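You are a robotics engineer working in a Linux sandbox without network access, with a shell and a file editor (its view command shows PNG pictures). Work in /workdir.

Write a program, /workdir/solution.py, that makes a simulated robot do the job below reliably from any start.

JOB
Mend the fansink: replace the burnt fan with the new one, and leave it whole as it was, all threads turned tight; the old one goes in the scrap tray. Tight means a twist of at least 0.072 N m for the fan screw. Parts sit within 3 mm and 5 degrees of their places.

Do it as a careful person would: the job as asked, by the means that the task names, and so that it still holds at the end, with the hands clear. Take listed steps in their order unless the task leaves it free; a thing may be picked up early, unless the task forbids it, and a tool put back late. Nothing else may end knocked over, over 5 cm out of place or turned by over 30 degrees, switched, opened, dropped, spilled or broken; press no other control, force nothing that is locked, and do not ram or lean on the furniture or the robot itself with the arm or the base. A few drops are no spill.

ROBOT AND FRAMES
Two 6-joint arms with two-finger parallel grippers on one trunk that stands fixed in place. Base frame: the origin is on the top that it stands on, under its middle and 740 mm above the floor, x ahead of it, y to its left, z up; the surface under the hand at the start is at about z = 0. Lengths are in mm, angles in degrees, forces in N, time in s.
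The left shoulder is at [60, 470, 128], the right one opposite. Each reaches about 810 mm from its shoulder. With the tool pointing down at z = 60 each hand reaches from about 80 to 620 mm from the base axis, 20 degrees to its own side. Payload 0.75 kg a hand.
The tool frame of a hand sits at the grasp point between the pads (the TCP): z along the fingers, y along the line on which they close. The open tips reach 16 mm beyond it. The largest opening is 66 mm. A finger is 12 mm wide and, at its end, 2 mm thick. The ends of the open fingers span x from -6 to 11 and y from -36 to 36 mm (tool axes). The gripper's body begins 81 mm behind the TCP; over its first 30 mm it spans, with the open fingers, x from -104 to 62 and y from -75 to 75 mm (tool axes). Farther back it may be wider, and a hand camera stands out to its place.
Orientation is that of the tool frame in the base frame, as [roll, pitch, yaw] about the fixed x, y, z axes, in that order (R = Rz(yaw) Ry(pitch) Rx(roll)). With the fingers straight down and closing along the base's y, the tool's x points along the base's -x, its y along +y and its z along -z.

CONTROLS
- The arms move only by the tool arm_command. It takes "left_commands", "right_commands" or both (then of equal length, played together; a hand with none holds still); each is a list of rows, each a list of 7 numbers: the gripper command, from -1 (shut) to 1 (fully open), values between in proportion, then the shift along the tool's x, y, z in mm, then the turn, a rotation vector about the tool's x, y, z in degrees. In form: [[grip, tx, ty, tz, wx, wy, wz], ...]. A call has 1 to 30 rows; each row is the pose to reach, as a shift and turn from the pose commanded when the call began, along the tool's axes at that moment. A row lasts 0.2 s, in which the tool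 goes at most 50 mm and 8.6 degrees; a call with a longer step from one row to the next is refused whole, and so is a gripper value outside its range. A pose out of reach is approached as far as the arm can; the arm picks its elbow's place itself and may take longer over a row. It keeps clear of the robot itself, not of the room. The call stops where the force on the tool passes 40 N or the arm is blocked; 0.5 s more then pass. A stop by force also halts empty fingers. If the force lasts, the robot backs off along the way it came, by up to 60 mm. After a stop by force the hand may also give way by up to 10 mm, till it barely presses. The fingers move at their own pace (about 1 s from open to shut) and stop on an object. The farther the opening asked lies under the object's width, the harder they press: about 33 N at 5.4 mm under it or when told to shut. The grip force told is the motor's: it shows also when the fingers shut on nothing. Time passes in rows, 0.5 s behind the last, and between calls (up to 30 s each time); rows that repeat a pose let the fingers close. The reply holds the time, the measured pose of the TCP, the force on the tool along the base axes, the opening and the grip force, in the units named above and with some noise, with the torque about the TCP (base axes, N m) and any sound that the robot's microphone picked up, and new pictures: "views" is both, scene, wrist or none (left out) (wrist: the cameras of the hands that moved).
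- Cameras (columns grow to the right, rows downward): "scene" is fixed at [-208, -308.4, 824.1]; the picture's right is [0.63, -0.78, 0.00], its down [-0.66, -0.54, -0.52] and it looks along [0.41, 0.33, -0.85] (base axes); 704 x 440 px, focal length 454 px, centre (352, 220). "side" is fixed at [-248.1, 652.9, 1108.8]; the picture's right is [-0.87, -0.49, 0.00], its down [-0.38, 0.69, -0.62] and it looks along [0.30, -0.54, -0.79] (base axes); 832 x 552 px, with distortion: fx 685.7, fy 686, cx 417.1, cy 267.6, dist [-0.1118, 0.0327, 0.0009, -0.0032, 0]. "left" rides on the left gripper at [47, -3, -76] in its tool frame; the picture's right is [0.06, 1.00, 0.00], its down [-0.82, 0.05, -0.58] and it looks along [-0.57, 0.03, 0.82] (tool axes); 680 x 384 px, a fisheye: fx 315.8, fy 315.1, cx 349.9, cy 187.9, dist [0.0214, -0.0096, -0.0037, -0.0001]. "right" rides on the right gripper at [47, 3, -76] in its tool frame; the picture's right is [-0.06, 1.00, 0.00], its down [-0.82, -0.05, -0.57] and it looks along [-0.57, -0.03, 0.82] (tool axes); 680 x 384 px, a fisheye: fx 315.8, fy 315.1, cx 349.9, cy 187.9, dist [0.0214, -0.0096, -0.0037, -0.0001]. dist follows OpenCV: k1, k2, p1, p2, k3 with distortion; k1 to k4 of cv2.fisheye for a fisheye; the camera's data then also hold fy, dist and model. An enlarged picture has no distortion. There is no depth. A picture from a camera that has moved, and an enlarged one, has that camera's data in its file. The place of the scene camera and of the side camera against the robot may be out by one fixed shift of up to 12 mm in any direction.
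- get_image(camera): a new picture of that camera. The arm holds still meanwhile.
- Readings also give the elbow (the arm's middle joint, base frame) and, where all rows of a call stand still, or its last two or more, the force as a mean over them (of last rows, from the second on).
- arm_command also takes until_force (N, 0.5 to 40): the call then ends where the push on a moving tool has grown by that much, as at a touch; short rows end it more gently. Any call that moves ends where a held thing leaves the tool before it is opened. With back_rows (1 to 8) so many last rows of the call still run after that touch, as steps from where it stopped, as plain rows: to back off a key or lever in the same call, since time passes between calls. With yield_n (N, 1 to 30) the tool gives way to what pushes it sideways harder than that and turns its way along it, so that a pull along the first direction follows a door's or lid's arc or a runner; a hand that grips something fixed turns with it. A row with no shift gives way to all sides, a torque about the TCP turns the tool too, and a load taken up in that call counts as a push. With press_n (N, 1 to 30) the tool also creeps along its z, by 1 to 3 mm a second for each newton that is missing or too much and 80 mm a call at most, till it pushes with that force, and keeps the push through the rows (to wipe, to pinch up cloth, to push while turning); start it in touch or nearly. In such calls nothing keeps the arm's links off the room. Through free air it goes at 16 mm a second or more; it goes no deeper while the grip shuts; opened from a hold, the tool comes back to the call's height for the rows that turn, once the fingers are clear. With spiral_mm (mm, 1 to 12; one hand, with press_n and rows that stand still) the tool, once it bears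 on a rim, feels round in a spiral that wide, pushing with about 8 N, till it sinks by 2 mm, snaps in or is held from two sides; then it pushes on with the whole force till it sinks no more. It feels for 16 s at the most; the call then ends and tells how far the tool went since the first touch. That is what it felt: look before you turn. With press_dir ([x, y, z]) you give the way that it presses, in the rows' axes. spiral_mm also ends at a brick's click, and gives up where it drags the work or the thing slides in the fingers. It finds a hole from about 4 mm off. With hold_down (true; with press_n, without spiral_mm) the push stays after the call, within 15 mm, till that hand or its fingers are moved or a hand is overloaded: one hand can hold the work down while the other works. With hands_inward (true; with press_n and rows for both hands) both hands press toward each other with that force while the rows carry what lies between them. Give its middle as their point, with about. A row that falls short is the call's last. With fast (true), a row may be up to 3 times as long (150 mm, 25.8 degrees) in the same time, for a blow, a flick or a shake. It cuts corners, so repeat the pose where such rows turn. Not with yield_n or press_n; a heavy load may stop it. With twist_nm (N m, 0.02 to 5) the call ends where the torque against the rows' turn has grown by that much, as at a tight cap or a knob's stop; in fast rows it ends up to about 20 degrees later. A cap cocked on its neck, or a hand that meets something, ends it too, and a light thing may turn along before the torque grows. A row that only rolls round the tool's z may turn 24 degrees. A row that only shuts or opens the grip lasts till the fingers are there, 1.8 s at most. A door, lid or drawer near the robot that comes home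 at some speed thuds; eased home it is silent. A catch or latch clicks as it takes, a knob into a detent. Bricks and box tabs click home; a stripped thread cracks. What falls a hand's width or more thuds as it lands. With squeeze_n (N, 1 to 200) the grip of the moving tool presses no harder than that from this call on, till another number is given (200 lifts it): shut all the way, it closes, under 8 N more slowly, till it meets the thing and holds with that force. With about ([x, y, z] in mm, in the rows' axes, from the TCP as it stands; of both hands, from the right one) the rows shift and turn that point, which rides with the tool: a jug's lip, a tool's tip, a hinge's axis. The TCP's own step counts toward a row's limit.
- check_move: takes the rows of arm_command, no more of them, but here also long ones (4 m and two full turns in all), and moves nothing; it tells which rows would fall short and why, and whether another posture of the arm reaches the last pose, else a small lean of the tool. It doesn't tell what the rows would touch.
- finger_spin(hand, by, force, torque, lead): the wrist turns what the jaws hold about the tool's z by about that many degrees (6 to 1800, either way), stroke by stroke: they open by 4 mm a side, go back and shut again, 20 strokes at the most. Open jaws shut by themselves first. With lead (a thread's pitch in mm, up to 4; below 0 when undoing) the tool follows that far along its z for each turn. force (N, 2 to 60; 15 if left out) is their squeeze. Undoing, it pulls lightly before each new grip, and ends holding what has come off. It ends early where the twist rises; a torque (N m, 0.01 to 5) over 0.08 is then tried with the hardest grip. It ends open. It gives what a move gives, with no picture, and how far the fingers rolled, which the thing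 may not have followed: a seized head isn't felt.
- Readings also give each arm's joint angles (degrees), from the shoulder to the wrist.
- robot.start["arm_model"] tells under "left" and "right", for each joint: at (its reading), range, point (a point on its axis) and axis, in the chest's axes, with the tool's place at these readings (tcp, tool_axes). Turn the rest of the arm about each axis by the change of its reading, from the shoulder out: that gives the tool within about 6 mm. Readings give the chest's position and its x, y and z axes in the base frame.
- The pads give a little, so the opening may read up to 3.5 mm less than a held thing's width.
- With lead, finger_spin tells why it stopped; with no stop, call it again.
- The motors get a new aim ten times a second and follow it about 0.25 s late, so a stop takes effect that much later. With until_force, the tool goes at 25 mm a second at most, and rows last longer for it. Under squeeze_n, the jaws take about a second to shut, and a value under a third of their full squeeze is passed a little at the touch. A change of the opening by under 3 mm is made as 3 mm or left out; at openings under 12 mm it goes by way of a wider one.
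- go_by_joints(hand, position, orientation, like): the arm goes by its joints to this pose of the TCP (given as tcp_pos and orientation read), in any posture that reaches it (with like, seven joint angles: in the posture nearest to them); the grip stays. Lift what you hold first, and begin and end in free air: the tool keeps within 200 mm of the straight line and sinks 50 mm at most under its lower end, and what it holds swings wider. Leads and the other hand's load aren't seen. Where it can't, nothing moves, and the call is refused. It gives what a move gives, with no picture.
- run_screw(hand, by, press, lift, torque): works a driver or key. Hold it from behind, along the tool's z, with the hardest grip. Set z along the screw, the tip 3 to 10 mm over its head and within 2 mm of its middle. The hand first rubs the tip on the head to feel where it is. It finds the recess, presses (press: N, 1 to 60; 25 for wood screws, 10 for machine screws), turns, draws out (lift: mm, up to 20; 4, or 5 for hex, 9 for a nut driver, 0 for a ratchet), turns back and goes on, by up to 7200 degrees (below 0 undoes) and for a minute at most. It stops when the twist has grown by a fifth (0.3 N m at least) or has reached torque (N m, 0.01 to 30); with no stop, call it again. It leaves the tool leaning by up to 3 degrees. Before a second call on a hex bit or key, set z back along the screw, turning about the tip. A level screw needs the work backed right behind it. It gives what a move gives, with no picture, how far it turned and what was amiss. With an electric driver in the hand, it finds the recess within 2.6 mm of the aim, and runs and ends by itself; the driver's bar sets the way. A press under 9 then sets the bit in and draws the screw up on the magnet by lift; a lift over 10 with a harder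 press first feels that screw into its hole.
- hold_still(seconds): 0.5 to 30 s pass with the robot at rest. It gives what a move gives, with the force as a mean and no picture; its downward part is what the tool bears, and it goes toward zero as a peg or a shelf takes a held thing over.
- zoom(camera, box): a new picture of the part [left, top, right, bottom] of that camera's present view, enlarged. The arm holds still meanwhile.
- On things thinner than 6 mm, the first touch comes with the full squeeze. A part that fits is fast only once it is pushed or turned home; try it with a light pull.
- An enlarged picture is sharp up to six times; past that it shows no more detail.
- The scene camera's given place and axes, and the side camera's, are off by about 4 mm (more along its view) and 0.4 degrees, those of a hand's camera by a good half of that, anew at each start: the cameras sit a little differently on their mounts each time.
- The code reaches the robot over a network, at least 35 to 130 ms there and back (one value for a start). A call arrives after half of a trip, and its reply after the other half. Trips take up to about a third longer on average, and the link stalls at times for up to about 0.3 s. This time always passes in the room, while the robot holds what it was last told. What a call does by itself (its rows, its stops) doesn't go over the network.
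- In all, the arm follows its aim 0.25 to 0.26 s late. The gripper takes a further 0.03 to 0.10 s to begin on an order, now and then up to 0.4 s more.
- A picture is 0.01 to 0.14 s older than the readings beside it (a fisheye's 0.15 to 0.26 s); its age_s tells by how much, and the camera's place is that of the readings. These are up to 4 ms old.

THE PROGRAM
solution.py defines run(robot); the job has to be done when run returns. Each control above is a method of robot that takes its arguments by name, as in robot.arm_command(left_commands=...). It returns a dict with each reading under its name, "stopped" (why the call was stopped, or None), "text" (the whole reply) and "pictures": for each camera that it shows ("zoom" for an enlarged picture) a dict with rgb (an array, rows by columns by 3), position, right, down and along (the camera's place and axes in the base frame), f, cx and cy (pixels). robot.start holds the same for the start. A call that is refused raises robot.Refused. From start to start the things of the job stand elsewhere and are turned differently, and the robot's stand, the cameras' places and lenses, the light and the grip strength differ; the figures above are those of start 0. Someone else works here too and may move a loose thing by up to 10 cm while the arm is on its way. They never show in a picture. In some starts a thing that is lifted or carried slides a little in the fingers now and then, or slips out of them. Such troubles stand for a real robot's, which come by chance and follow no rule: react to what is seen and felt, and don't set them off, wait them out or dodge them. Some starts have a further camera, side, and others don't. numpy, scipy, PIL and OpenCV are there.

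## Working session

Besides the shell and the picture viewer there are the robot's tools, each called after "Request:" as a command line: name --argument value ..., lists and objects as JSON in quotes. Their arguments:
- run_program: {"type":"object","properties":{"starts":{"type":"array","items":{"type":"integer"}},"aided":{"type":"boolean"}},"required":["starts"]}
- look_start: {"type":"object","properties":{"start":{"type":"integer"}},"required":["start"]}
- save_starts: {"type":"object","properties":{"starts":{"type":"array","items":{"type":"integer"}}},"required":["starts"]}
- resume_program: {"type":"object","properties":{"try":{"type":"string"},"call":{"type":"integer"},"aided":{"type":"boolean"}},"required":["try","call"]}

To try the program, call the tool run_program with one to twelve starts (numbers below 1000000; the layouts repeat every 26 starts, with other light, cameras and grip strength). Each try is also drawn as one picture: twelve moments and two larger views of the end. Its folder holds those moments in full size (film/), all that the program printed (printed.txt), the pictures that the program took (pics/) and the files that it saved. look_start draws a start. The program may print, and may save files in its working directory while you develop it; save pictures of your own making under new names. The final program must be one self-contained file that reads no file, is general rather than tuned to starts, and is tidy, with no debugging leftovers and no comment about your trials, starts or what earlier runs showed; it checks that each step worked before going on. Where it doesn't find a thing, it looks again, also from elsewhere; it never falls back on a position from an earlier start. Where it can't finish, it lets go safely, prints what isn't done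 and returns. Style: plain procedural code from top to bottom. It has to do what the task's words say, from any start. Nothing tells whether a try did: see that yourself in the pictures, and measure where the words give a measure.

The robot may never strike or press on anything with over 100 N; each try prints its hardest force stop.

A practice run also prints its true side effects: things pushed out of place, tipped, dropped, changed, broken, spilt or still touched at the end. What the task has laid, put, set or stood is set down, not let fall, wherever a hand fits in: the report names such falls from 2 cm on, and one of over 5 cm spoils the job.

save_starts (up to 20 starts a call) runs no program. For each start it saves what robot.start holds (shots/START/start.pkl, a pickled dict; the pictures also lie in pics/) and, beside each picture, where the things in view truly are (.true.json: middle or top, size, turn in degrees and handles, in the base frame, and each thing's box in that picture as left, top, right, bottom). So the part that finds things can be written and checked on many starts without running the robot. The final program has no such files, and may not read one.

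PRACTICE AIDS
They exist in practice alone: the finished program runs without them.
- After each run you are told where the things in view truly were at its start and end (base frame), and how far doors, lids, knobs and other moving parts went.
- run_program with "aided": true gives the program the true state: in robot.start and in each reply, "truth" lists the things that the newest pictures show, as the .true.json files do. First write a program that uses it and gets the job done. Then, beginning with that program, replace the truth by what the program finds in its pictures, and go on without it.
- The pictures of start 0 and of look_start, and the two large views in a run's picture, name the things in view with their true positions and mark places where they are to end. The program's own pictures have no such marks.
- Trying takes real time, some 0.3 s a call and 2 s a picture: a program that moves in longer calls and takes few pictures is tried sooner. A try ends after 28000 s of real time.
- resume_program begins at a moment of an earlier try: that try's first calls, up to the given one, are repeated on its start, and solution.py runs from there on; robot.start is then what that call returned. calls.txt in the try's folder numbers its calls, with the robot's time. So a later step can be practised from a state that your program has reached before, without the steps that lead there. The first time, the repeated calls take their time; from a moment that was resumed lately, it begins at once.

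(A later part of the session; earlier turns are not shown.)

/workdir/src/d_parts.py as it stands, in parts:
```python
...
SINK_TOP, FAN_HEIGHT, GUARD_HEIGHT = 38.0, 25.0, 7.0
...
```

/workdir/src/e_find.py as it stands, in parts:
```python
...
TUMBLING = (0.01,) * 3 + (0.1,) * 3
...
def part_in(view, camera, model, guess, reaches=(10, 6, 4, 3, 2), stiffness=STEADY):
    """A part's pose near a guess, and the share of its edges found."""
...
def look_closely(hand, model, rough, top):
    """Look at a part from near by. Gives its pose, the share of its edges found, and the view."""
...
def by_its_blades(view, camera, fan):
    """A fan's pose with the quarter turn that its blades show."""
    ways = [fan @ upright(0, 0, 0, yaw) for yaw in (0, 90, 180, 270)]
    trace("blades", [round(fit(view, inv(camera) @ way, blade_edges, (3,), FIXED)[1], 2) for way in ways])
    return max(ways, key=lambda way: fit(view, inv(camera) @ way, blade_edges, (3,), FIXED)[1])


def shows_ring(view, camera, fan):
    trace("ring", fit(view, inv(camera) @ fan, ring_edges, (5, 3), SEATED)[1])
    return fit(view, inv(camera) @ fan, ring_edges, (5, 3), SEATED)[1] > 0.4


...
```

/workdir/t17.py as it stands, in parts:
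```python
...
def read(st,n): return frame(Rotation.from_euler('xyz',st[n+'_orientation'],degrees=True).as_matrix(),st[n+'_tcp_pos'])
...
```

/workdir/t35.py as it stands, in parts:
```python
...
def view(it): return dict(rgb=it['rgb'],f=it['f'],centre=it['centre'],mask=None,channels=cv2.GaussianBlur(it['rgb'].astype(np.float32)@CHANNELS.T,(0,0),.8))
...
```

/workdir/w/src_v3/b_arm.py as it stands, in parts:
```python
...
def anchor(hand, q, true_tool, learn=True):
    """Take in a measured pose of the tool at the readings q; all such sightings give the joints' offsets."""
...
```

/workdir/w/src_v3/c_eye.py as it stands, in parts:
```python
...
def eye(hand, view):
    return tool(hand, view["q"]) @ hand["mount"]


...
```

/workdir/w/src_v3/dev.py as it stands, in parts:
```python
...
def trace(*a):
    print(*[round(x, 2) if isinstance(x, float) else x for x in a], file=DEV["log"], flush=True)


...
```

```bash
cd /workdir && cat src/e_find.py src/f_screws.py
```

```text
# ---------------------------------------------------------------- finding things

FREE = (0.01,) * 3 + (1.0,) * 3                  # how firmly a fit keeps to its guess: shifts, then turns
STEADY = (0.01,) * 3 + (400.0, 400.0, 1.0)
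SEATED = (0.01, 0.01, 100.0, 1000.0, 1000.0, 1.0)
HANGING = (0.01,) * 3 + (3.0, 3.0, 1.0)
TUMBLING = (0.01,) * 3 + (0.1,) * 3
UNTURNED = (0.01,) * 3 + (10000.0,) * 3
FIXED = (10000.0,) * 6
TUMBLES = ((0, 12.5), (0, 50.5), (20, 22), (20, 60), (40, 29), (40, 67), (60, 38), (90, 30), (180, 12.5))   # tilt, height


def blobs(view, camera, z, test, least, cell=2.0):
    """Patches on the plane at height z whose colour passes a test: (x, y, area), the largest first."""
    flat, seen, X, Y = from_above(view, camera, z, camera[:2, 3], 420, cell)
    mask = cv2.morphologyEx((test(flat) & seen).astype(np.uint8), cv2.MORPH_CLOSE, np.ones((5, 5), np.uint8))
    found = []
    for contour in cv2.findContours(mask, cv2.RETR_EXTERNAL, cv2.CHAIN_APPROX_SIMPLE)[0]:
        moments = cv2.moments(cv2.convexHull(contour))
        if moments["m00"] * cell ** 2 > least:
            found.append((X[0, 0] + cell * moments["m01"] / moments["m00"],
                          Y[0, 0] + cell * moments["m10"] / moments["m00"], moments["m00"] * cell ** 2))
    return sorted(found, key=lambda blob: -blob[2])


def is_yellow(flat):
    return (flat[..., YELLOW] > 0.17 * flat[..., GREY] + 8) & (flat[..., RED] < flat[..., YELLOW])


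def is_red(flat):
    return (flat[..., RED] > 0.12 * flat[..., GREY] + 8) & (flat[..., RED] > 1.25 * flat[..., YELLOW])


def tray_is_at(view, camera, tray):
    """Whether what shows of the tray is red, and what shows around it is not."""
    flat, seen, X, Y = from_above(view, camera, TRAY_RIM, tray[:2, 3], 130, 2.0)
    x, y = np.abs(apply(inv(tray), np.dstack([X, Y, 0 * X]))[..., :2]).transpose(2, 0, 1)
    beyond, red = np.maximum(x - 88, y - 64), is_red(flat)
    inside, outside = seen & (beyond < -10), seen & (beyond > 10) & (beyond < 30)
    trace("tray is at", inside.sum(), outside.sum(), float(red[inside].mean()), float(red[outside].mean()))
    return inside.sum() > 500 and red[inside].mean() > 0.95 and red[outside].sum() <= 0.25 * outside.sum()


def hide_box(view, T, low, high):
    """Leave out of a view what a box, at the pose T in the camera's frame, covers."""
    corners = np.array(np.meshgrid(*zip(low, high))).reshape(3, -1).T
    hull = cv2.convexHull(np.round(pixels(view, apply(T, corners))).astype(np.int32))
    return dict(view, mask=cv2.fillConvexPoly(view["mask"].copy(), hull, 1))


def part_in(view, camera, model, guess, reaches=(10, 6, 4, 3, 2), stiffness=STEADY):
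    """A part's pose near a guess, and the share of its edges found."""
    first = fit(view, inv(camera) @ guess, model, reaches, stiffness)
    beside = [fit(view, first[0] @ frame(p=shift), model, (5, 3, 2, 2), stiffness)
              for shift in ((2.3, 0, 0), (-2.3, 0, 0), (0, 2.3, 0), (0, -2.3, 0)) if first[1] < 0.75]
    T, share = max([first] + beside, key=lambda f: f[1])
    return camera @ T, share


def part_near(view, camera, model, z, centre, span, period=90):
    """A part that lies flat with its underside at z, looked for around a place."""
    edges, far = model(ABOVE), camera[2, 3] - z > 260
    places = sweep(view, camera, edges, z + edges[:, 2].max(), centre, span, np.arange(0, period, 4.0),
                   1.5 if span > 60 else 1.0)
    return max((part_in(view, camera, model, upright(x, y, z, yaw), (4, 3, 2, 2) if far else (10, 6, 4, 3, 2))
                for x, y, yaw in places), key=lambda f: f[1])


def plate_near(view, camera, centre, span, yaws):
    """The jig's plate in the camera's frame, looked for around a place."""
    edges = outline(56.05, 72.1, 0, 0, ABOVE, YELLOW, 1)
    far = norm(camera[:3, 3] - [*centre, 0]) > 260
    fits = [fit(view, inv(camera) @ upright(x, y, 0, yaw), plate_edges, (6, 4, 3, 2) if far else (20, 14, 9, 6, 4, 3, 2))
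            for x, y, yaw in sweep(view, camera, edges, 7, centre, span, yaws, cell=1.5)]
    return max(fits, key=lambda f: f[1])


def locate(hand, jig, view, steady=False):
    """Correct the hand's pose by the jig's plate in a view; steady keeps the tilt. Tells whether it could."""
    camera = eye(hand, view)
    T, share = max((fit(view, inv(camera) @ jig, plate_edges, reaches, STEADY if steady else FREE)
                    for reaches in ((8, 5, 3, 2, 2), (20, 12, 8, 5, 3, 2, 2))), key=lambda f: f[1])
    if share < 0.8 and not steady:
        T, share = plate_near(view, camera, jig[:2, 3], 35, yaw_of(jig) + np.arange(-10, 11, 2.0))
    true_tool = jig @ inv(T) @ inv(hand["mount"])
    trace("locate", share, gap(true_tool, tool(hand, view["q"])), "tip in jig", apply(inv(jig) @ true_tool, TIP))
    if share > 0.75:
        anchor(hand, view["q"], true_tool, learn=not steady)
    return share > 0.75


def over_jig(hand, jig, height, x=0.0, y=0.0):
    """Go over the jig and take the hand's bearings from it. Gives the view."""
    for aside, higher in ((0, 0), (0, 25), (20, 50)):
        travel(hand, pointing_down(apply(jig, (x - aside, y, height + higher)), 180))
        view = look(hand)
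        if hand["width"] > 60:
            calibrate_mount(hand, view)
        if locate(hand, jig, view):
            return view
    raise Trouble("the jig cannot be made out")


def lookouts(hand):
    """Poses high over the hand's side of the bench and over its middle."""
    side = 1 if hand["name"] == "left" else -1
    return [pointing_down((x, side * y, 300), 180) for x, y in ((120, 220), (60, 280), (130, 90), (170, 300))]


def find_jig(hand):
    for pose in lookouts(hand):
        travel(hand, pose)
        view = look(hand, WIDE_BOX)
        calibrate_mount(hand, view)
        camera = eye(hand, view)
        for x, y, _ in blobs(view, camera, 7, is_yellow, 4000)[:3]:
            T, share = plate_near(view, camera, (x, y), 25, np.arange(-90, 90, 4.0))
            trace("survey", share, (camera @ T)[:3, 3])
            if share > 0.7:
                rough = levelled(camera @ T, 0)
                travel(hand, pointing_down(apply(rough, (0, 0, 120)), 180))
                view = look(hand)
                calibrate_mount(hand, view)
                T, share = plate_near(view, eye(hand, view), rough[:2, 3], 35, yaw_of(rough) + np.arange(-10, 11, 2.0))
                trace("jig", share, (eye(hand, view) @ T)[:3, 3])
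                if share > 0.8:
                    jig = levelled(eye(hand, view) @ T, 0)
                    anchor(hand, view["q"], jig @ inv(T) @ inv(hand["mount"]))
                    return jig
                break
    raise Trouble("the jig with the fansink was not found")


def seek(hand, name, model, heights, least, period=90, hide=lambda view: view):
    """Search the bench from the lookouts for a part that lies flat at one of these heights. Gives it and the view."""
    for pose in lookouts(hand):
        travel(hand, pose)
        view = look(hand, WIDE_BOX)
        fits = [(*part_near(hide(view), eye(hand, view), model, z, pose[:2, 3], 210, period), z) for z in heights]
        part, share, z = max(fits, key=lambda f: f[1] - abs(f[0][2, 3] - f[2]) / 100)
        trace("seek", name, share, part[:3, 3], yaw_of(part))
        if share > least:
            return levelled(part, z), view
    raise Trouble(f"the {name} was not found")


def look_closely(hand, model, rough, top):
    """Look at a part from near by. Gives its pose, the share of its edges found, and the view."""
    travel(hand, pointing_down(apply(rough, (0, 0, top + 60)), 180))
    view = look(hand)
    part, share = part_near(view, eye(hand, view), model, rough[2, 3], rough[:2, 3], 40)
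    trace("closely", model.__name__, share, part[:3, 3], yaw_of(part))
    return levelled(part, part[2, 3]), share, view


def find_guard(hand, expected):
    """The guard and a view of it: where it is expected, else on the bench, on a fan or on the fansink."""
    for attempt in range(3):
        if attempt:
            expected = seek(hand, "guard", guard_edges, (2, FAN_HEIGHT + 2, FAN_TOP), 0.5)[0]
        guard, share, view = look_closely(hand, guard_edges, expected, GUARD_HEIGHT)
        if share > 0.55:
            return guard, view
    raise Trouble("the guard was not found")


def by_its_blades(view, camera, fan):
    """A fan's pose with the quarter turn that its blades show."""
    ways = [fan @ upright(0, 0, 0, yaw) for yaw in (0, 90, 180, 270)]
    trace("blades", [round(fit(view, inv(camera) @ way, blade_edges, (3,), FIXED)[1], 2) for way in ways])
    return max(ways, key=lambda way: fit(view, inv(camera) @ way, blade_edges, (3,), FIXED)[1])


def shows_ring(view, camera, fan):
    trace("ring", fit(view, inv(camera) @ fan, ring_edges, (5, 3), SEATED)[1])
    return fit(view, inv(camera) @ fan, ring_edges, (5, 3), SEATED)[1] > 0.4


def find_new_fan(hand):
    """The new fan if it lies face up on the bench, else None, and the red handles that stand about."""
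    try:
        rough, view = seek(hand, "new fan", fan_edges, (0,), 0.75)
    except Trouble:
        return None, []
    handles = [blob[:2] for blob in blobs(view, eye(hand, view), HANDLE_TOP, is_red, 300)]
    fan, share, view = look_closely(hand, fan_edges, rough, FAN_HEIGHT)
    if share > 0.7 and fan[2, 3] < 10 and shows_ring(view, eye(hand, view), fan):
        return by_its_blades(view, eye(hand, view), fan), handles
    return None, handles


def fan_anyhow(view, camera, centre, span):
    """The new fan near a place, however it lies, and the share of its edges found."""
    fits = []
    for tilt, z in TUMBLES:
        lie = frame(turn([tilt, 0, 0]), (0, 0, z)) @ frame(p=-FAN_MIDDLE)
        edges = placed(lie, tumbled_fan_edges(apply(inv(lie), (0, 0, camera[2, 3]))))
        yaws = np.arange(0, 360 if tilt % 180 else 90, 6.0)
        fits += [part_in(view, camera, tumbled_fan_edges, upright(x, y, 0, yaw) @ lie, (9, 6, 4, 3, 2, 2), TUMBLING)
                 for x, y, yaw in sweep(view, camera, edges, edges[:, 2].mean(), centre, span, yaws, 1.5, 2)]
    return max(fits, key=lambda f: f[1])


def find_tumbled_fan(hand, jig):
    """The new fan where a fall or a turn has left it: on the jig or on the right hand's side of it."""
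    for y in (-100, -20, -190, 60):
        travel(hand, pointing_down(apply(jig, (30, y, 230)), 180))
        view = look(hand)
        rough, share = fan_anyhow(view, eye(hand, view), apply(jig, (0, y, 0)), 140)
        middle = apply(rough, FAN_MIDDLE)
        trace("tumbled?", share, middle, float(np.degrees(np.arccos(rough[2, 2]))), truths("new fan"))
        if share > 0.5:
            travel(hand, pointing_down(middle + [30, 0, 100], 180))
            view = look(hand)
            fan, share = fan_anyhow(view, eye(hand, view), middle, 30)
            trace("tumbled", share, apply(fan, FAN_MIDDLE), float(np.degrees(np.arccos(fan[2, 2]))))
            if share > 0.65:
                return fan
    raise Trouble("the new fan was not found")


# ---------------------------------------------------------------- turning screws with the fingers

FACINGS = (100.0, 267.0)               # between these the hand's bulk stays clear of the trunk
AROUND_HEAD = 16.0
SHORT_STROKE = 32.0


def screwed_corners(view, camera, guard):
    """The two corners of the guard in which screw heads show."""
    bright = []
    for corner in CORNERS:
        x, y, z = apply(guard, (*corner, GUARD_HEIGHT + HEAD_HEIGHT))
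        flat, seen = from_above(view, camera, z, (x, y), 2.5, 0.25)[:2]
        bright.append(np.median(flat[..., GREY]) if seen.mean() > 0.8 else np.nan)
    trace("corners", np.array(bright))
    return CORNERS[:2] if np.nanmean(bright[:2]) > np.nanmean(bright[2:]) else CORNERS[2:]


def new_screw(jig, corner, out):
    """One screw: its corner, where its hole's rim is, and how far out it stands (mm)."""
    return {"jig": jig, "corner": corner, "out": out,
            "rim": apply(jig, (*corner, GUARD_TOP)), "home": FACINGS[int(corner[1] > 0)]}


def sight_screw(hand, screw, steady):
    view, jig = look(hand), screw["jig"]
    if locate(hand, jig, view, steady):
        guard, share = part_in(view, eye(hand, view), guard_edges, jig @ upright(0, 0, FAN_TOP), (8, 5, 3, 2, 2), SEATED)
        trace("guard", share, (inv(jig) @ guard)[:3, 3], rotvec(inv(jig) @ guard))
        if share > 0.45:
            screw["rim"] = apply(guard, (*screw["corner"], GUARD_HEIGHT))
            return True
    return False


def grip_point(screw):
    return screw["rim"] + [0, 0, 1.0 + 0.5 * screw["out"]]


def reach_screw(hand, screw):
    """Bring the open fingers down round the head."""
    for attempt in range(3):
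        rise(hand, GUARD_TOP + 14, step=4)
        roll(hand, AROUND_HEAD)
        move(hand, pointing_down(screw["rim"] + [0, 0, 14], screw["home"]), step=12)
        if not sight_screw(hand, screw, steady=False):
            continue
        if settle(hand, pointing_down(screw["rim"] + [0, 0, 10], screw["home"]), across=0.9, height=1.5) \
                and settle(hand, pointing_down(grip_point(screw), screw["home"]), across=0.7, pace=2.5):
            return
    raise Trouble("the fingers do not get round a screw's head")


def centre_on_screw(hand, screw):
    """Keep the open fingers round the head. Tells whether they are."""
    miss = grip_point(screw) - tip_of(hand)
    if norm(miss[:2]) < 1.0 and abs(miss[2]) < 0.8:
        return True
    return norm(miss[:2]) < 3.5 and settle(hand, pointing_down(grip_point(screw), facing_of(hand)), across=0.7, angle=1.2)


def stroke(hand, screw, by):
    """Grip the head and turn it, clockwise if by > 0; ends open. Tells whether the head stayed in the grip."""
    home = screw["home"]
    away = home + (abs(by) if home == FACINGS[0] else -abs(by))
    start, end = (away, home) if (away > home) == (by > 0) else (home, away)
    if start != home:
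        roll(hand, AROUND_HEAD, facing_of(hand) - start)
    held = centre_on_screw(hand, screw) and not roll(hand, 0, facing_of(hand) - end) and 6 < hand["width"] < 10
    trace("stroke", by, held, "miss", grip_point(screw) - tip_of(hand), "w", hand["width"], DEV["last"].get(hand["name"] + "_gripper_force"), truths("fan screw"))
    screw["out"] = float(np.clip(screw["out"] - by / 360 / THREAD_TURNS * THREAD_DEPTH, 0, THREAD_DEPTH))
    if held:
        roll(hand, AROUND_HEAD, facing_of(hand) - home)
    else:
        reach_screw(hand, screw)
    return held


def see_head(hand, screw):
    """A close look at the head: the pattern of its recess, and how far out it stands."""
    view = dict(look(hand, CLOSE_BOX), mask=None)
    camera, guess = eye(hand, view), screw["rim"] + [0, 0, HEAD_HEIGHT + THREAD_DEPTH / 2]
    at = camera[:3, 3] - guess
    edges = head_edges(at)
    edges[:, :2] = at[:2] + (edges[:, :2] - at[:2]) * at[2] / (at[2] - edges[:, 2:3])
    x, y, _ = sweep(view, camera, edges, guess[2], guess, 4, [0], 0.1, 1, 1.0)[0]
    T, share = fit(view, inv(camera) @ upright(x, y, guess[2]), head_edges, (6, 4, 3, 2, 2), UNTURNED, 2.0)
    if share < 0.5:
        raise Trouble("no screw's head shows between the fingers")
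    x, y, z = (camera @ T)[:3, 3]
    flat, _, X, Y = from_above(view, camera, z, (x, y), 4.5, 0.1)
    detail = cv2.GaussianBlur(flat[..., GREY], (0, 0), 1.2) - cv2.GaussianBlur(flat[..., GREY], (0, 0), 6)
    recess = detail[np.hypot(X - X.mean(), Y - Y.mean()) < 2.35]
    recess = recess - recess.mean()
    out = z - HEAD_HEIGHT - screw["rim"][2]
    trace("head out", float(out), "believed", screw["out"], share, np.array([x, y]) - screw["rim"][:2])
    screw["rim"] = np.array([x, y, screw["rim"][2]])
    return recess / norm(recess), out


def head_follows(hand, screw, by, recess):
    """A short stroke. Gives whether the head turned with it (None if the grip was lost) and its new pattern."""
    held = stroke(hand, screw, by)
    after = see_head(hand, screw)[0]
    trace("alike", float(after @ recess))
    return (after @ recess < 0.65 if held else None), after


def long_strokes(hand, screw, by, count_lost):
    count = int(np.ceil(abs(by) / (FACINGS[1] - FACINGS[0])))
    done = 0
    for _ in range(count + 6):
        done += stroke(hand, screw, by / count) or count_lost
        if done == count:
            return
    raise Trouble("the fingers keep losing a screw's head")


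def stands_out(hand, screw):
    sight_screw(hand, screw, steady=True)
    return see_head(hand, screw)[1]


def undo(hand, screw):
    reach_screw(hand, screw)
    recess = see_head(hand, screw)[0]
    for _ in range(10):
        turned, recess = head_follows(hand, screw, -SHORT_STROKE, recess)
        if turned:
            break
        screw["out"] = 0.0
    else:
        raise Trouble("a screw does not come loose")
    for turns in (THREAD_TURNS + 0.6, 2, 2):
        long_strokes(hand, screw, -360 * turns, False)
        if stands_out(hand, screw) > THREAD_DEPTH - 0.3:
            rise(hand, GUARD_TOP + 20, step=5)
            return
    raise Trouble("a screw does not come out of its thread")


def tighten(hand, screw):
    """Run the screw in, then go on in short strokes until the hardest grip slides round its head."""
    reach_screw(hand, screw)
    for _ in range(3):
        long_strokes(hand, screw, 360 * THREAD_TURNS - 40, True)
        screw["out"] = float(np.clip(stands_out(hand, screw), 0, THREAD_DEPTH))
        if screw["out"] < THREAD_DEPTH - 0.7:
            break
    else:
        raise Trouble("a screw does not find its thread")
    recess, slides = see_head(hand, screw)[0], 0
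    for _ in range(45):
        turned, recess = head_follows(hand, screw, SHORT_STROKE, recess)
        slides = slides if turned is None else 0 if turned else slides + 1
        if slides == 2:
            seated = stands_out(hand, screw) < THREAD_DEPTH / 2
            rise(hand, GUARD_TOP + 20, step=5)
            if seated:
                return
            raise Trouble("a screw jams before its head is down")
    raise Trouble("a screw does not get tight")
```

```bash
cd /workdir && cat src/g_carry.py
```

```text
# ---------------------------------------------------------------- taking, carrying and fitting parts

BODY_MIDDLE, BODY_HALF = np.array([-21.0, 0.0]), np.array([83.0, 75.0])    # the gripper's body in the tool frame
TRUNK_RADIUS = 20.0
FREE_UP_TO = 300.0                     # further ahead stand the leaflets


class Lost(Trouble):
    """A part is no longer where the hand expects it."""


def grasp_pose(part, height, facing):
    """The tool astride a square part, with the fingers' ends at this height over its underside."""
    facing = facing + wrap(yaw_of(part) - facing, 90)
    return pointing_down(apply(part, (0, 0, height)), facing) @ frame(p=(-2, 0, 0))


def room_for(grasp, handles):
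    """How far the gripper's body stays from the trunk, from upright handles and from the bench's far half."""
    posts = np.array([(0, 0, TRUNK_RADIUS)] + [(x, y, HANDLE_RADIUS) for x, y in handles])
    beside = np.abs(apply(inv(grasp), posts)[:, :2] - BODY_MIDDLE) - BODY_HALF
    ahead = apply(grasp, (*BODY_MIDDLE, 0))[0] + np.abs(grasp[0, :2]) @ BODY_HALF
    return min(*(norm(np.maximum(beside, 0), axis=1) + np.minimum(beside.max(1), 0) - posts[:, 2]), FREE_UP_TO - ahead)


def plan_grasp(hand, part, place, turns, handles):
    """The facing with which to take a part, and its place: turned by one of `turns` only where room is lacking."""
    plans = []
    for extra in (0, *turns):
        for at_place in (90, 180, 270):
            facing = (at_place + yaw_of(part) - extra) % 360
            grasp = grasp_pose(part, 0, facing)
            if min(wrist_room(hand, grasp), wrist_room(hand, grasp_pose(place, 0, at_place))) > 8:
                room = room_for(grasp, handles)
                awkward = abs(at_place - 180) / 30 + (facing - 180) ** 2 / 2000 + 30 * bool(extra) + abs(extra) / 9
                plans.append((min(room, 20) + 10 * min(room, 0) - awkward, facing, extra))
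    _, facing, extra = max(plans)
    trace("plan", facing, extra, yaw_of(part))
    return facing, place @ upright(0, 0, 0, extra)


def holds_part(hand):
    return hand["grip"] < 0 and 2 * HALF - 5 < hand["width"] < 2 * HALF + 3


def check_hold(hand):
    if not holds_part(hand):
        raise Lost("a part slipped out of the fingers")


def take(hand, part, model, extent, height, facing=180, play=1.5):
    """Take a part by two sides. Gives the load: its model, its extent in z and its pose in the tool frame."""
    bottom, top = extent
    roll(hand, OPENING)
    for _ in range(3):
        travel(hand, grasp_pose(part, top + 10, facing), step=20)
        view = look(hand)
        seen, share = part_in(view, eye(hand, view), model, part, (14, 9, 6, 4, 3, 2))
        trace("take", share, gap(seen, part))
        if share < 0.5:
            raise Lost("a part is not where it was")
        shift, part = norm(gap(seen, part)), levelled(seen, seen[2, 3])
        if shift < 5:
            break
    for z, room in ((top + 6, 3.0), (height, play)):
        goal = grasp_pose(part, z, facing)
        settle(hand, goal, across=0.9, height=room, angle=1.0)
        miss = apply(goal, TIP) - tip_of(hand)
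        if norm(miss[:2]) > 2.5 or abs(miss[2]) > 2 * room:
            break
    else:
        roll(hand, 0)
    if not holds_part(hand):
        roll(hand, OPENING)
        rise(hand, part[2, 3] + top + 30, step=6)
        raise Lost("the fingers missed a part")
    load = {"model": model, "top": top, "bottom": bottom, "pose": inv(tool(hand)) @ part}
    see_load(hand, load)
    return load


def see_load(hand, load):
    """Measure how a part sits in the fingers. Gives the view."""
    check_hold(hand)
    view = look(hand)
    check_hold(hand)
    pose, share = part_in(view, hand["mount"], load["model"], load["pose"], stiffness=HANGING)
    trace("load", share, gap(pose, load["pose"]), truths("finger guard", "new fan", "burnt fan", "fan screw"))
    if share > 0.35:
        load["pose"] = pose
    return view


def without_load(hand, load, view):
    edge = HALF + 2.5
    return hide_box(view, inv(hand["mount"]) @ load["pose"], (-edge, -edge, load["bottom"] - 1), (edge, edge, load["top"] + 4))


def load_at(hand, load):
    return tool(hand) @ load["pose"]


def steer(hand, load, place, above, **limits):
    """Nudge a held part to a height above a place. Tells whether it got there."""
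    point = apply(load["pose"], (0, 0, load["bottom"]))
    there = settle(hand, shifted(place, (0, 0, above)) @ inv(load["pose"]), point, **limits)
    check_hold(hand)
    return there


def carry(hand, load, place, above, step=25.0):
    travel(hand, shifted(place, (0, 0, above)) @ inv(load["pose"]), step)
    check_hold(hand)


def draw_off(hand, load, by):
    """Lift a held part straight up off pins or screws."""
    place = load_at(hand, load)
    steer(hand, load, place, by, across=1.0, height=2.5, angle=1.2, pace=4.0, tries=5)


def release(hand, clear):
    roll(hand, OPENING)
    settle(hand, shifted(tool(hand), (0, 0, clear)), across=1.5, height=4.0, angle=2.0, pace=5.0, tries=3)
    rise(hand, tip_of(hand)[2] + 25)


def back_off(hand):
    """Take the empty hand up and open it."""
    rise(hand, 115)
    roll(hand, OPENING)


def fit_on(hand, load, jig, place, touch):
    """Lower a held part onto its place on the jig; its holes or screws meet theirs at the height `touch` above it."""
    carry(hand, load, place, touch + 9)
    for attempt in range(5):
        view = without_load(hand, load, see_load(hand, load))
        if not locate(hand, jig, view, steady=True):
            carry(hand, load, place, touch + 25)
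            continue
        if norm(gap(place, load_at(hand, load))[:2]) > 5:
            carry(hand, load, place, touch + 7)
        steer(hand, load, place, touch + 2.5, across=0.5, height=1.0, angle=0.6)
        before = load["pose"]
        see_load(hand, load)
        if norm(gap(before, load["pose"])) > 0.7:
            continue
        entered = steer(hand, load, place, touch - 4.5, across=0.6, height=1.2, pace=1.5, tries=5) \
            or gap(place, load_at(hand, load))[2] > 3 - touch
        trace("entered", entered, gap(place, load_at(hand, load)), hand["force"])
        if entered:
            steer(hand, load, place, 7.5, across=0.7, height=1.5, tries=5)
            steer(hand, load, place, 0, across=0.9, height=0.6, pace=2.0, tries=4)
            see_load(hand, load)
            trace("home", gap(place, load_at(hand, load)), hand["force"])
            if gap(place, load_at(hand, load))[2] > -2:
                release(hand, load["top"] - apply(inv(load["pose"]), TIP)[2] + 4)
                return
        steer(hand, load, place, touch + 6, across=1.5, height=2.5, tries=4)
    raise Trouble("a part does not go onto its place")


# ---------------------------------------------------------------- setting a fallen fan right

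LEAN = 40                              # as far as the hand leans without nearing the bench


def leaned(pose, by):
    """The tool tipped about its fingers' ends, with its body away from the right shoulder."""
    return pose @ frame(turn([0, -by * np.sign(pose[1, 0]), 0]), TIP) @ frame(p=-TIP)


def grasp_across(hand, jig, fan):
    """The best pose with the fingers' ends either side of a tumbled fan's middle."""
    pins, plans = apply(jig, np.c_[CORNERS, np.full(4, PIN_TOP)])[:, :2], []
    for y in (*fan[:3, :2].T, *-fan[:3, :2].T):
        x = np.cross(y, (0, 0, -1)) / max(norm(y[:2]), 1e-6)
        grasp = frame(np.c_[x, y, np.cross(x, y)], apply(fan, FAN_MIDDLE)) @ frame(p=-TIP)
        if abs(y[2]) < 0.72 and wrist_room(hand, grasp) > 8:
            ends = apply(grasp, [TIP + [0, side * OPENING / 2, 0] for side in (-1, 1)])[:, None, :2]
            room = min(room_for(grasp, []), norm(ends - pins, axis=2).min() - 9, 10)
            plans.append((room - 100 * abs(y[2]) - x[0], grasp))
    return max(plans, key=lambda plan: plan[0])[1]


def take_tumbled(hand, fan, grasp):
    """Take a tumbled fan. Gives its pose in the tool frame."""
    pose, model = inv(grasp) @ fan, tumbled_fan_edges
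    travel(hand, grasp @ frame(p=(0, 0, -55)), step=20)
    view = look(hand)
    fan, share = part_in(view, eye(hand, view), model, fan, (20, 14, 9, 6, 4, 3, 2), HANGING)
    trace("take tumbled", share, gap(fan @ inv(pose), grasp))
    for back in (40, 20, 0):
        if share < 0.5 or not settle(hand, fan @ inv(pose) @ frame(p=(0, 0, -back)), across=1.0, height=1.5, angle=1.5):
            raise Lost("the fingers do not get round the fan")
    roll(hand, 0)
    check_hold(hand)
    view = look(hand)
    half_turn = frame(turn([0, 180, 0]), TIP) @ frame(p=-TIP)
    top_to_camera = max((pose, half_turn @ pose), key=lambda way: (inv(way) @ hand["mount"])[2, 3])
    pose = part_in(view, hand["mount"], model, top_to_camera, stiffness=HANGING)[0]
    trace("side", shows_ring(view, hand["mount"], pose), truths("new fan"))
    return pose if shows_ring(view, hand["mount"], pose) else half_turn @ pose


def set_right(hand, jig, fan):
    """Set a tumbled fan down on the free bench, turned toward face up as far as the hand can lean."""
    spot, middle = apply(jig, (18, -210, 0)), apply(fan, FAN_MIDDLE)
    if fan[2, 2] < -0.9 and norm((middle - spot)[:2]) < 25:
        grasp = leaned(pointing_down(middle, 100 + wrap(yaw_of(fan) - 100, 90)), LEAN)
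    else:
        grasp = grasp_across(hand, jig, fan)
    pose = take_tumbled(hand, fan, grasp)
    rise(hand, 120)
    ways = [(facing, lean) for facing in (100, 280) for lean in range(0, LEAN + 1, 5)]
    facing, lean = max(ways, key=lambda way: (leaned(pointing_down(spot, way[0]), way[1]) @ pose)[2, 2])
    goal = leaned(pointing_down(spot, facing), lean)
    if (goal @ pose)[2, 2] < -0.5:
        goal = pointing_down(spot, facing)
    lowest = apply(goal @ pose, FAN_MIDDLE)[2] - np.abs((goal @ pose)[2, :3]) @ [HALF, HALF, FAN_HEIGHT / 2]
    trace("set right", facing, lean, float(np.degrees(np.arccos((goal @ pose)[2, 2]))), float(lowest))
    travel(hand, pointing_down(spot + [0, 0, 120], facing), step=25)
    move(hand, shifted(goal, (0, 0, 90)), shifted(goal, (0, 0, 12 - lowest)), step=15)
    check_hold(hand)
    move(hand, shifted(goal, (0, 0, -10 - lowest)), step=2, until_force=10)
    trace("down", float(tip_of(hand)[2] + lowest), hand["force"])
    roll(hand, OPENING)
    move(hand, tool(hand) @ frame(p=(0, 0, -55)), step=8)
    rise(hand, 120)
```

```bash
cd /workdir && cat src/h_job.py
```

```text
# ---------------------------------------------------------------- the job

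def clear_the_bench(hand):
    """Rise over all that stands on the bench, drawing the hand in where the arm would not reach so high."""
    shoulder = hand["points"][0][:2]
    out = tip_of(hand)[:2] - shoulder
    move(hand, pointing_down((*(shoulder + out * min(1, 420 / norm(out))), 310), 180), step=25)


def park(hand):
    rise(hand, 130)
    travel(hand, pointing_down((120, 270 if hand["name"] == "left" else -270, 250), 180))


def let_go(hand):
    """Lower what the hand holds until it rests, open the fingers and take them away."""
    if holds_part(hand):
        move(hand, shifted(tool(hand), (0, 0, -tip_of(hand)[2])), step=4, until_force=12)
    roll(hand, OPENING if hand["width"] > 20 else AROUND_HEAD)
    rise(hand, tip_of(hand)[2] + 30, step=6)
    park(hand)


def on_jig(hand, jig, model, z):
    """Look whether a part sits straight on the jig with its underside at z. Gives its pose, or None, and the view."""
    for height in (95, 112):
        view = over_jig(hand, jig, height)
        part, share = part_in(view, eye(hand, view), model, jig @ upright(0, 0, z), (8, 5, 3, 2, 2))
        off = gap(part, jig @ upright(0, 0, z))
        trace("on jig", model.__name__, share, off)
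        if share > 0.5 and norm(off[:3]) < 2.5 and norm(off[3:]) < 3:
            return levelled(part, z), view
    return None, view


def undo_screws(hand, jig):
    """Turn both screws out of their threads; they stay in their holes. Gives their corners."""
    guard, view = on_jig(hand, jig, guard_edges, FAN_TOP)
    if guard is None:
        raise Trouble("no fansink sits in the jig")
    corners = screwed_corners(view, eye(hand, view), guard)
    for corner in corners:
        undo(hand, new_screw(jig, corner, 0.0))
    return corners


def carry_to_tray(hand, load, tray):
    """Set a load down in the middle of the tray. Gives the tray's pose."""
    for _ in range(4):
        place = upright(*tray[:2, 3], TRAY_FLOOR - load["bottom"], yaw_of(load_at(hand, load)))
        carry(hand, load, place, 70)
        view = without_load(hand, load, see_load(hand, load))
        if tray_is_at(view, eye(hand, view), tray):
            carry(hand, load, place, 10, step=12)
            see_load(hand, load)
            steer(hand, load, place, -2, across=3, height=1.0, angle=1.0, tries=3)
            trace("set down", gap(place, load_at(hand, load)), hand["force"])
            release(hand, 22)
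            return tray
        tray = seek(hand, "scrap tray", tray_edges, (0,), 0.7, 180, lambda view: without_load(hand, load, view))[0]
    raise Trouble("the scrap tray is not where it was seen")


def scrap_old_fan(hand, jig):
    """Set the burnt fan, with the guard and the loose screws on it, in the tray. Gives where the guard lies."""
    over_jig(hand, jig, 125, 10, 30)
    tray = seek(hand, "scrap tray", tray_edges, (0,), 0.7, 180)[0]
    guard = on_jig(hand, jig, guard_edges, FAN_TOP)[0]
    if guard is None:
        raise Trouble("the guard is not in its place")
    for _ in range(4):
        try:
            load = take(hand, guard, guard_edges, (-FAN_HEIGHT, GUARD_HEIGHT), -12)
            draw_off(hand, load, PIN_TOP - SINK_TOP + 3)
            rise(hand, PIN_TOP + 28)
            view = see_load(hand, load)
            under = load_at(hand, load) @ upright(0, 0, -FAN_TOP)
            if part_in(view, eye(hand, view), fin_edges, under, (4, 3, 2), SEATED)[1] > 0.6:
                raise Trouble("the heat sink comes up with the burnt fan")
            tray = carry_to_tray(hand, load, tray)
        except Lost as trouble:
            trace("LOST", trouble)
            back_off(hand)
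        guard = find_guard(hand, upright(*tip_of(hand)[:2], FAN_HEIGHT + TRAY_FLOOR))[0]
        if guard[2, 3] < FAN_HEIGHT - 5:
            raise Trouble("the guard has fallen off the burnt fan")
        if (np.abs(apply(inv(tray), guard[:3, 3])) < (45, 30, TRAY_RIM)).all():
            return guard
    raise Trouble("the burnt fan does not get into the tray")


def check_sink(hand, jig):
    view = over_jig(hand, jig, 95)
    if part_in(view, eye(hand, view), fin_edges, jig, (4, 3, 2), SEATED)[1] < 0.7:
        raise Trouble("the heat sink does not sit in its jig")


def fit_new_fan(hand, jig):
    """Put the new fan on the heat sink's pins, the same way round as the old one. Gives its pose there."""
    on_pins = None
    for _ in range(10):
        try:
            roll(hand, OPENING)
            fan, handles = find_new_fan(hand) if on_pins is None else (on_pins, [])
            if fan is None:
                set_right(hand, jig, find_tumbled_fan(hand, jig))
                continue
            facing, place = plan_grasp(hand, fan, jig @ upright(0, 0, SINK_TOP), (90, -90, 180), handles)
            load = take(hand, fan, fan_edges, (0, FAN_HEIGHT), 13, facing)
            if on_pins is not None:
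                draw_off(hand, load, PIN_TOP - SINK_TOP + 3)
            rise(hand, PIN_TOP + 28)
            fit_on(hand, load, jig, place, PIN_TOP - SINK_TOP)
        except Lost as trouble:
            trace("LOST", trouble)
            back_off(hand)
        on_pins, view = on_jig(hand, jig, fan_edges, SINK_TOP)
        if on_pins is not None:
            on_pins = by_its_blades(view, eye(hand, view), on_pins)
            if abs(yaw_of(inv(jig) @ on_pins)) < 45:
                return on_pins
    raise Trouble("the new fan does not get onto the heat sink")


def return_guard(hand, jig, guard, fan, corners):
    """Lift the guard, with the screws hanging in it, off the burnt fan and onto the new one."""
    for _ in range(4):
        try:
            guard, view = find_guard(hand, guard)
            guard = guard @ upright(0, 0, 0, -90 * round(yaw_of(guard) / 90))
            if (screwed_corners(view, eye(hand, view), guard) != corners).any():
                guard = guard @ upright(0, 0, 0, 90 if yaw_of(guard) < 0 else -90)
            facing, place = plan_grasp(hand, guard, shifted(fan, (0, 0, FAN_HEIGHT)), (180,), [])
            load = take(hand, guard, guard_edges, (0, GUARD_HEIGHT), 2.2, facing, play=0.6)
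            draw_off(hand, load, 30)
            fit_on(hand, load, jig, place, SCREW_LENGTH - GUARD_HEIGHT)
        except Lost as trouble:
            trace("LOST", trouble)
            back_off(hand)
        if on_jig(hand, jig, guard_edges, FAN_TOP)[0] is not None:
            return
    raise Trouble("the guard does not get onto the new fan")


def tighten_screws(hand, jig, corners):
    over_jig(hand, jig, 110)
    for corner in corners:
        tighten(hand, new_screw(jig, corner, THREAD_DEPTH))
    roll(hand, OPENING)
    if on_jig(hand, jig, guard_edges, FAN_TOP)[0] is None:
        raise Trouble("the fansink does not sit straight in its jig")


def run(robot):
    left, right = new_hand(robot, "left"), new_hand(robot, "right")
    to_do = ["undo the screws", "put the burnt fan in the scrap tray", "fit the new fan", "put the guard back",
             "tighten the screws"]
    try:
        clear_the_bench(left)
        clear_the_bench(right)
        travel(left, lookouts(left)[0])
        calibrate_mount(left, look(left, WIDE_BOX))
        jig = find_jig(right)
        corners = undo_screws(right, jig)
        to_do.pop(0)
        park(right)
        save("s1.pkl", left, right, jig, corners)
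        guard = scrap_old_fan(left, jig)
        to_do.pop(0)
        park(left)
        save("s2.pkl", left, right, jig, corners, guard)
        check_sink(right, jig)
        fan = fit_new_fan(right, jig)
        to_do.pop(0)
        park(right)
        save("s3.pkl", left, right, jig, corners, guard, fan)
        return_guard(left, jig, guard, fan, corners)
        to_do.pop(0)
        park(left)
        save("s4.pkl", left, right, jig, corners)
        tighten_screws(right, jig, corners)
        park(right)
        print("The fansink is mended.")
    except (Trouble, robot.Refused) as trouble:
        trace("TROUBLE", trouble)
        print(f"Stopped: {trouble}. Not done: {', '.join(to_do)}.")
        for hand in (left, right):
            try:
                let_go(hand)
            except (Trouble, robot.Refused) as trouble:
                print(f"The {hand['name']} hand could not be taken away: {trouble}.")
```

```bash
cd /workdir && cp -r src w/src_v4 && python3 - <<'E'
import re
p='src/e_find.py'; s=open(p).read()
old='''    fan, share, view = look_closely(hand, fan_edges, rough, FAN_HEIGHT)
    if share > 0.7 and fan[2, 3] < 10 and shows_ring(view, eye(hand, view), fan):
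        return by_its_blades(view, eye(hand, view), fan), handles
    return None, handles
'''
new='''    fan, share, view = look_closely(hand, fan_edges, rough, FAN_HEIGHT)
    camera = eye(hand, view)
    flat = part_in(view, camera, fan_edges, fan, (4, 3, 2), TUMBLING)[0][2, 2] > np.cos(np.radians(5))
    trace("flat", flat)
    if share > 0.7 and fan[2, 3] < 10 and flat and shows_ring(view, camera, fan):
        return by_its_blades(view, camera, fan), handles
    return None, handles
'''
assert old in s; s=s.replace(old,new)
old='''    if share > 0.75:
        anchor(hand, view["q"], true_tool, learn=not steady)
    return share > 0.75
'''
new='''    if share > 0.68:
        anchor(hand, view["q"], true_tool, learn=not steady)
    return share > 0.68
'''
assert old in s; s=s.replace(old,new)
open(p,'w').write(s)
p='src/h_job.py'; s=open(p).read()
assert 'for height in (95, 112):' in s
s=s.replace('for height in (95, 112):','for height in (106, 122):')
open(p,'w').write(s)
E
grep -h "^locate" runs/023_*/log.txt runs/02[0-2]_*/log.txt 2>/dev/null | awk '{print $2}' | sort -n | head -20; ./mk.sh; ls runs | tail -5
```

```text
0.88
0.89
0.92
0.93
0.94
0.94
0.95
0.95
0.95
0.96
0.96
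0.96
0.96
0.96
0.96
0.96
0.96
0.97
0.97
0.97
undefined set() unused ['run']
032_start41
033_start41
034_start41
035_start41
036_start41
```

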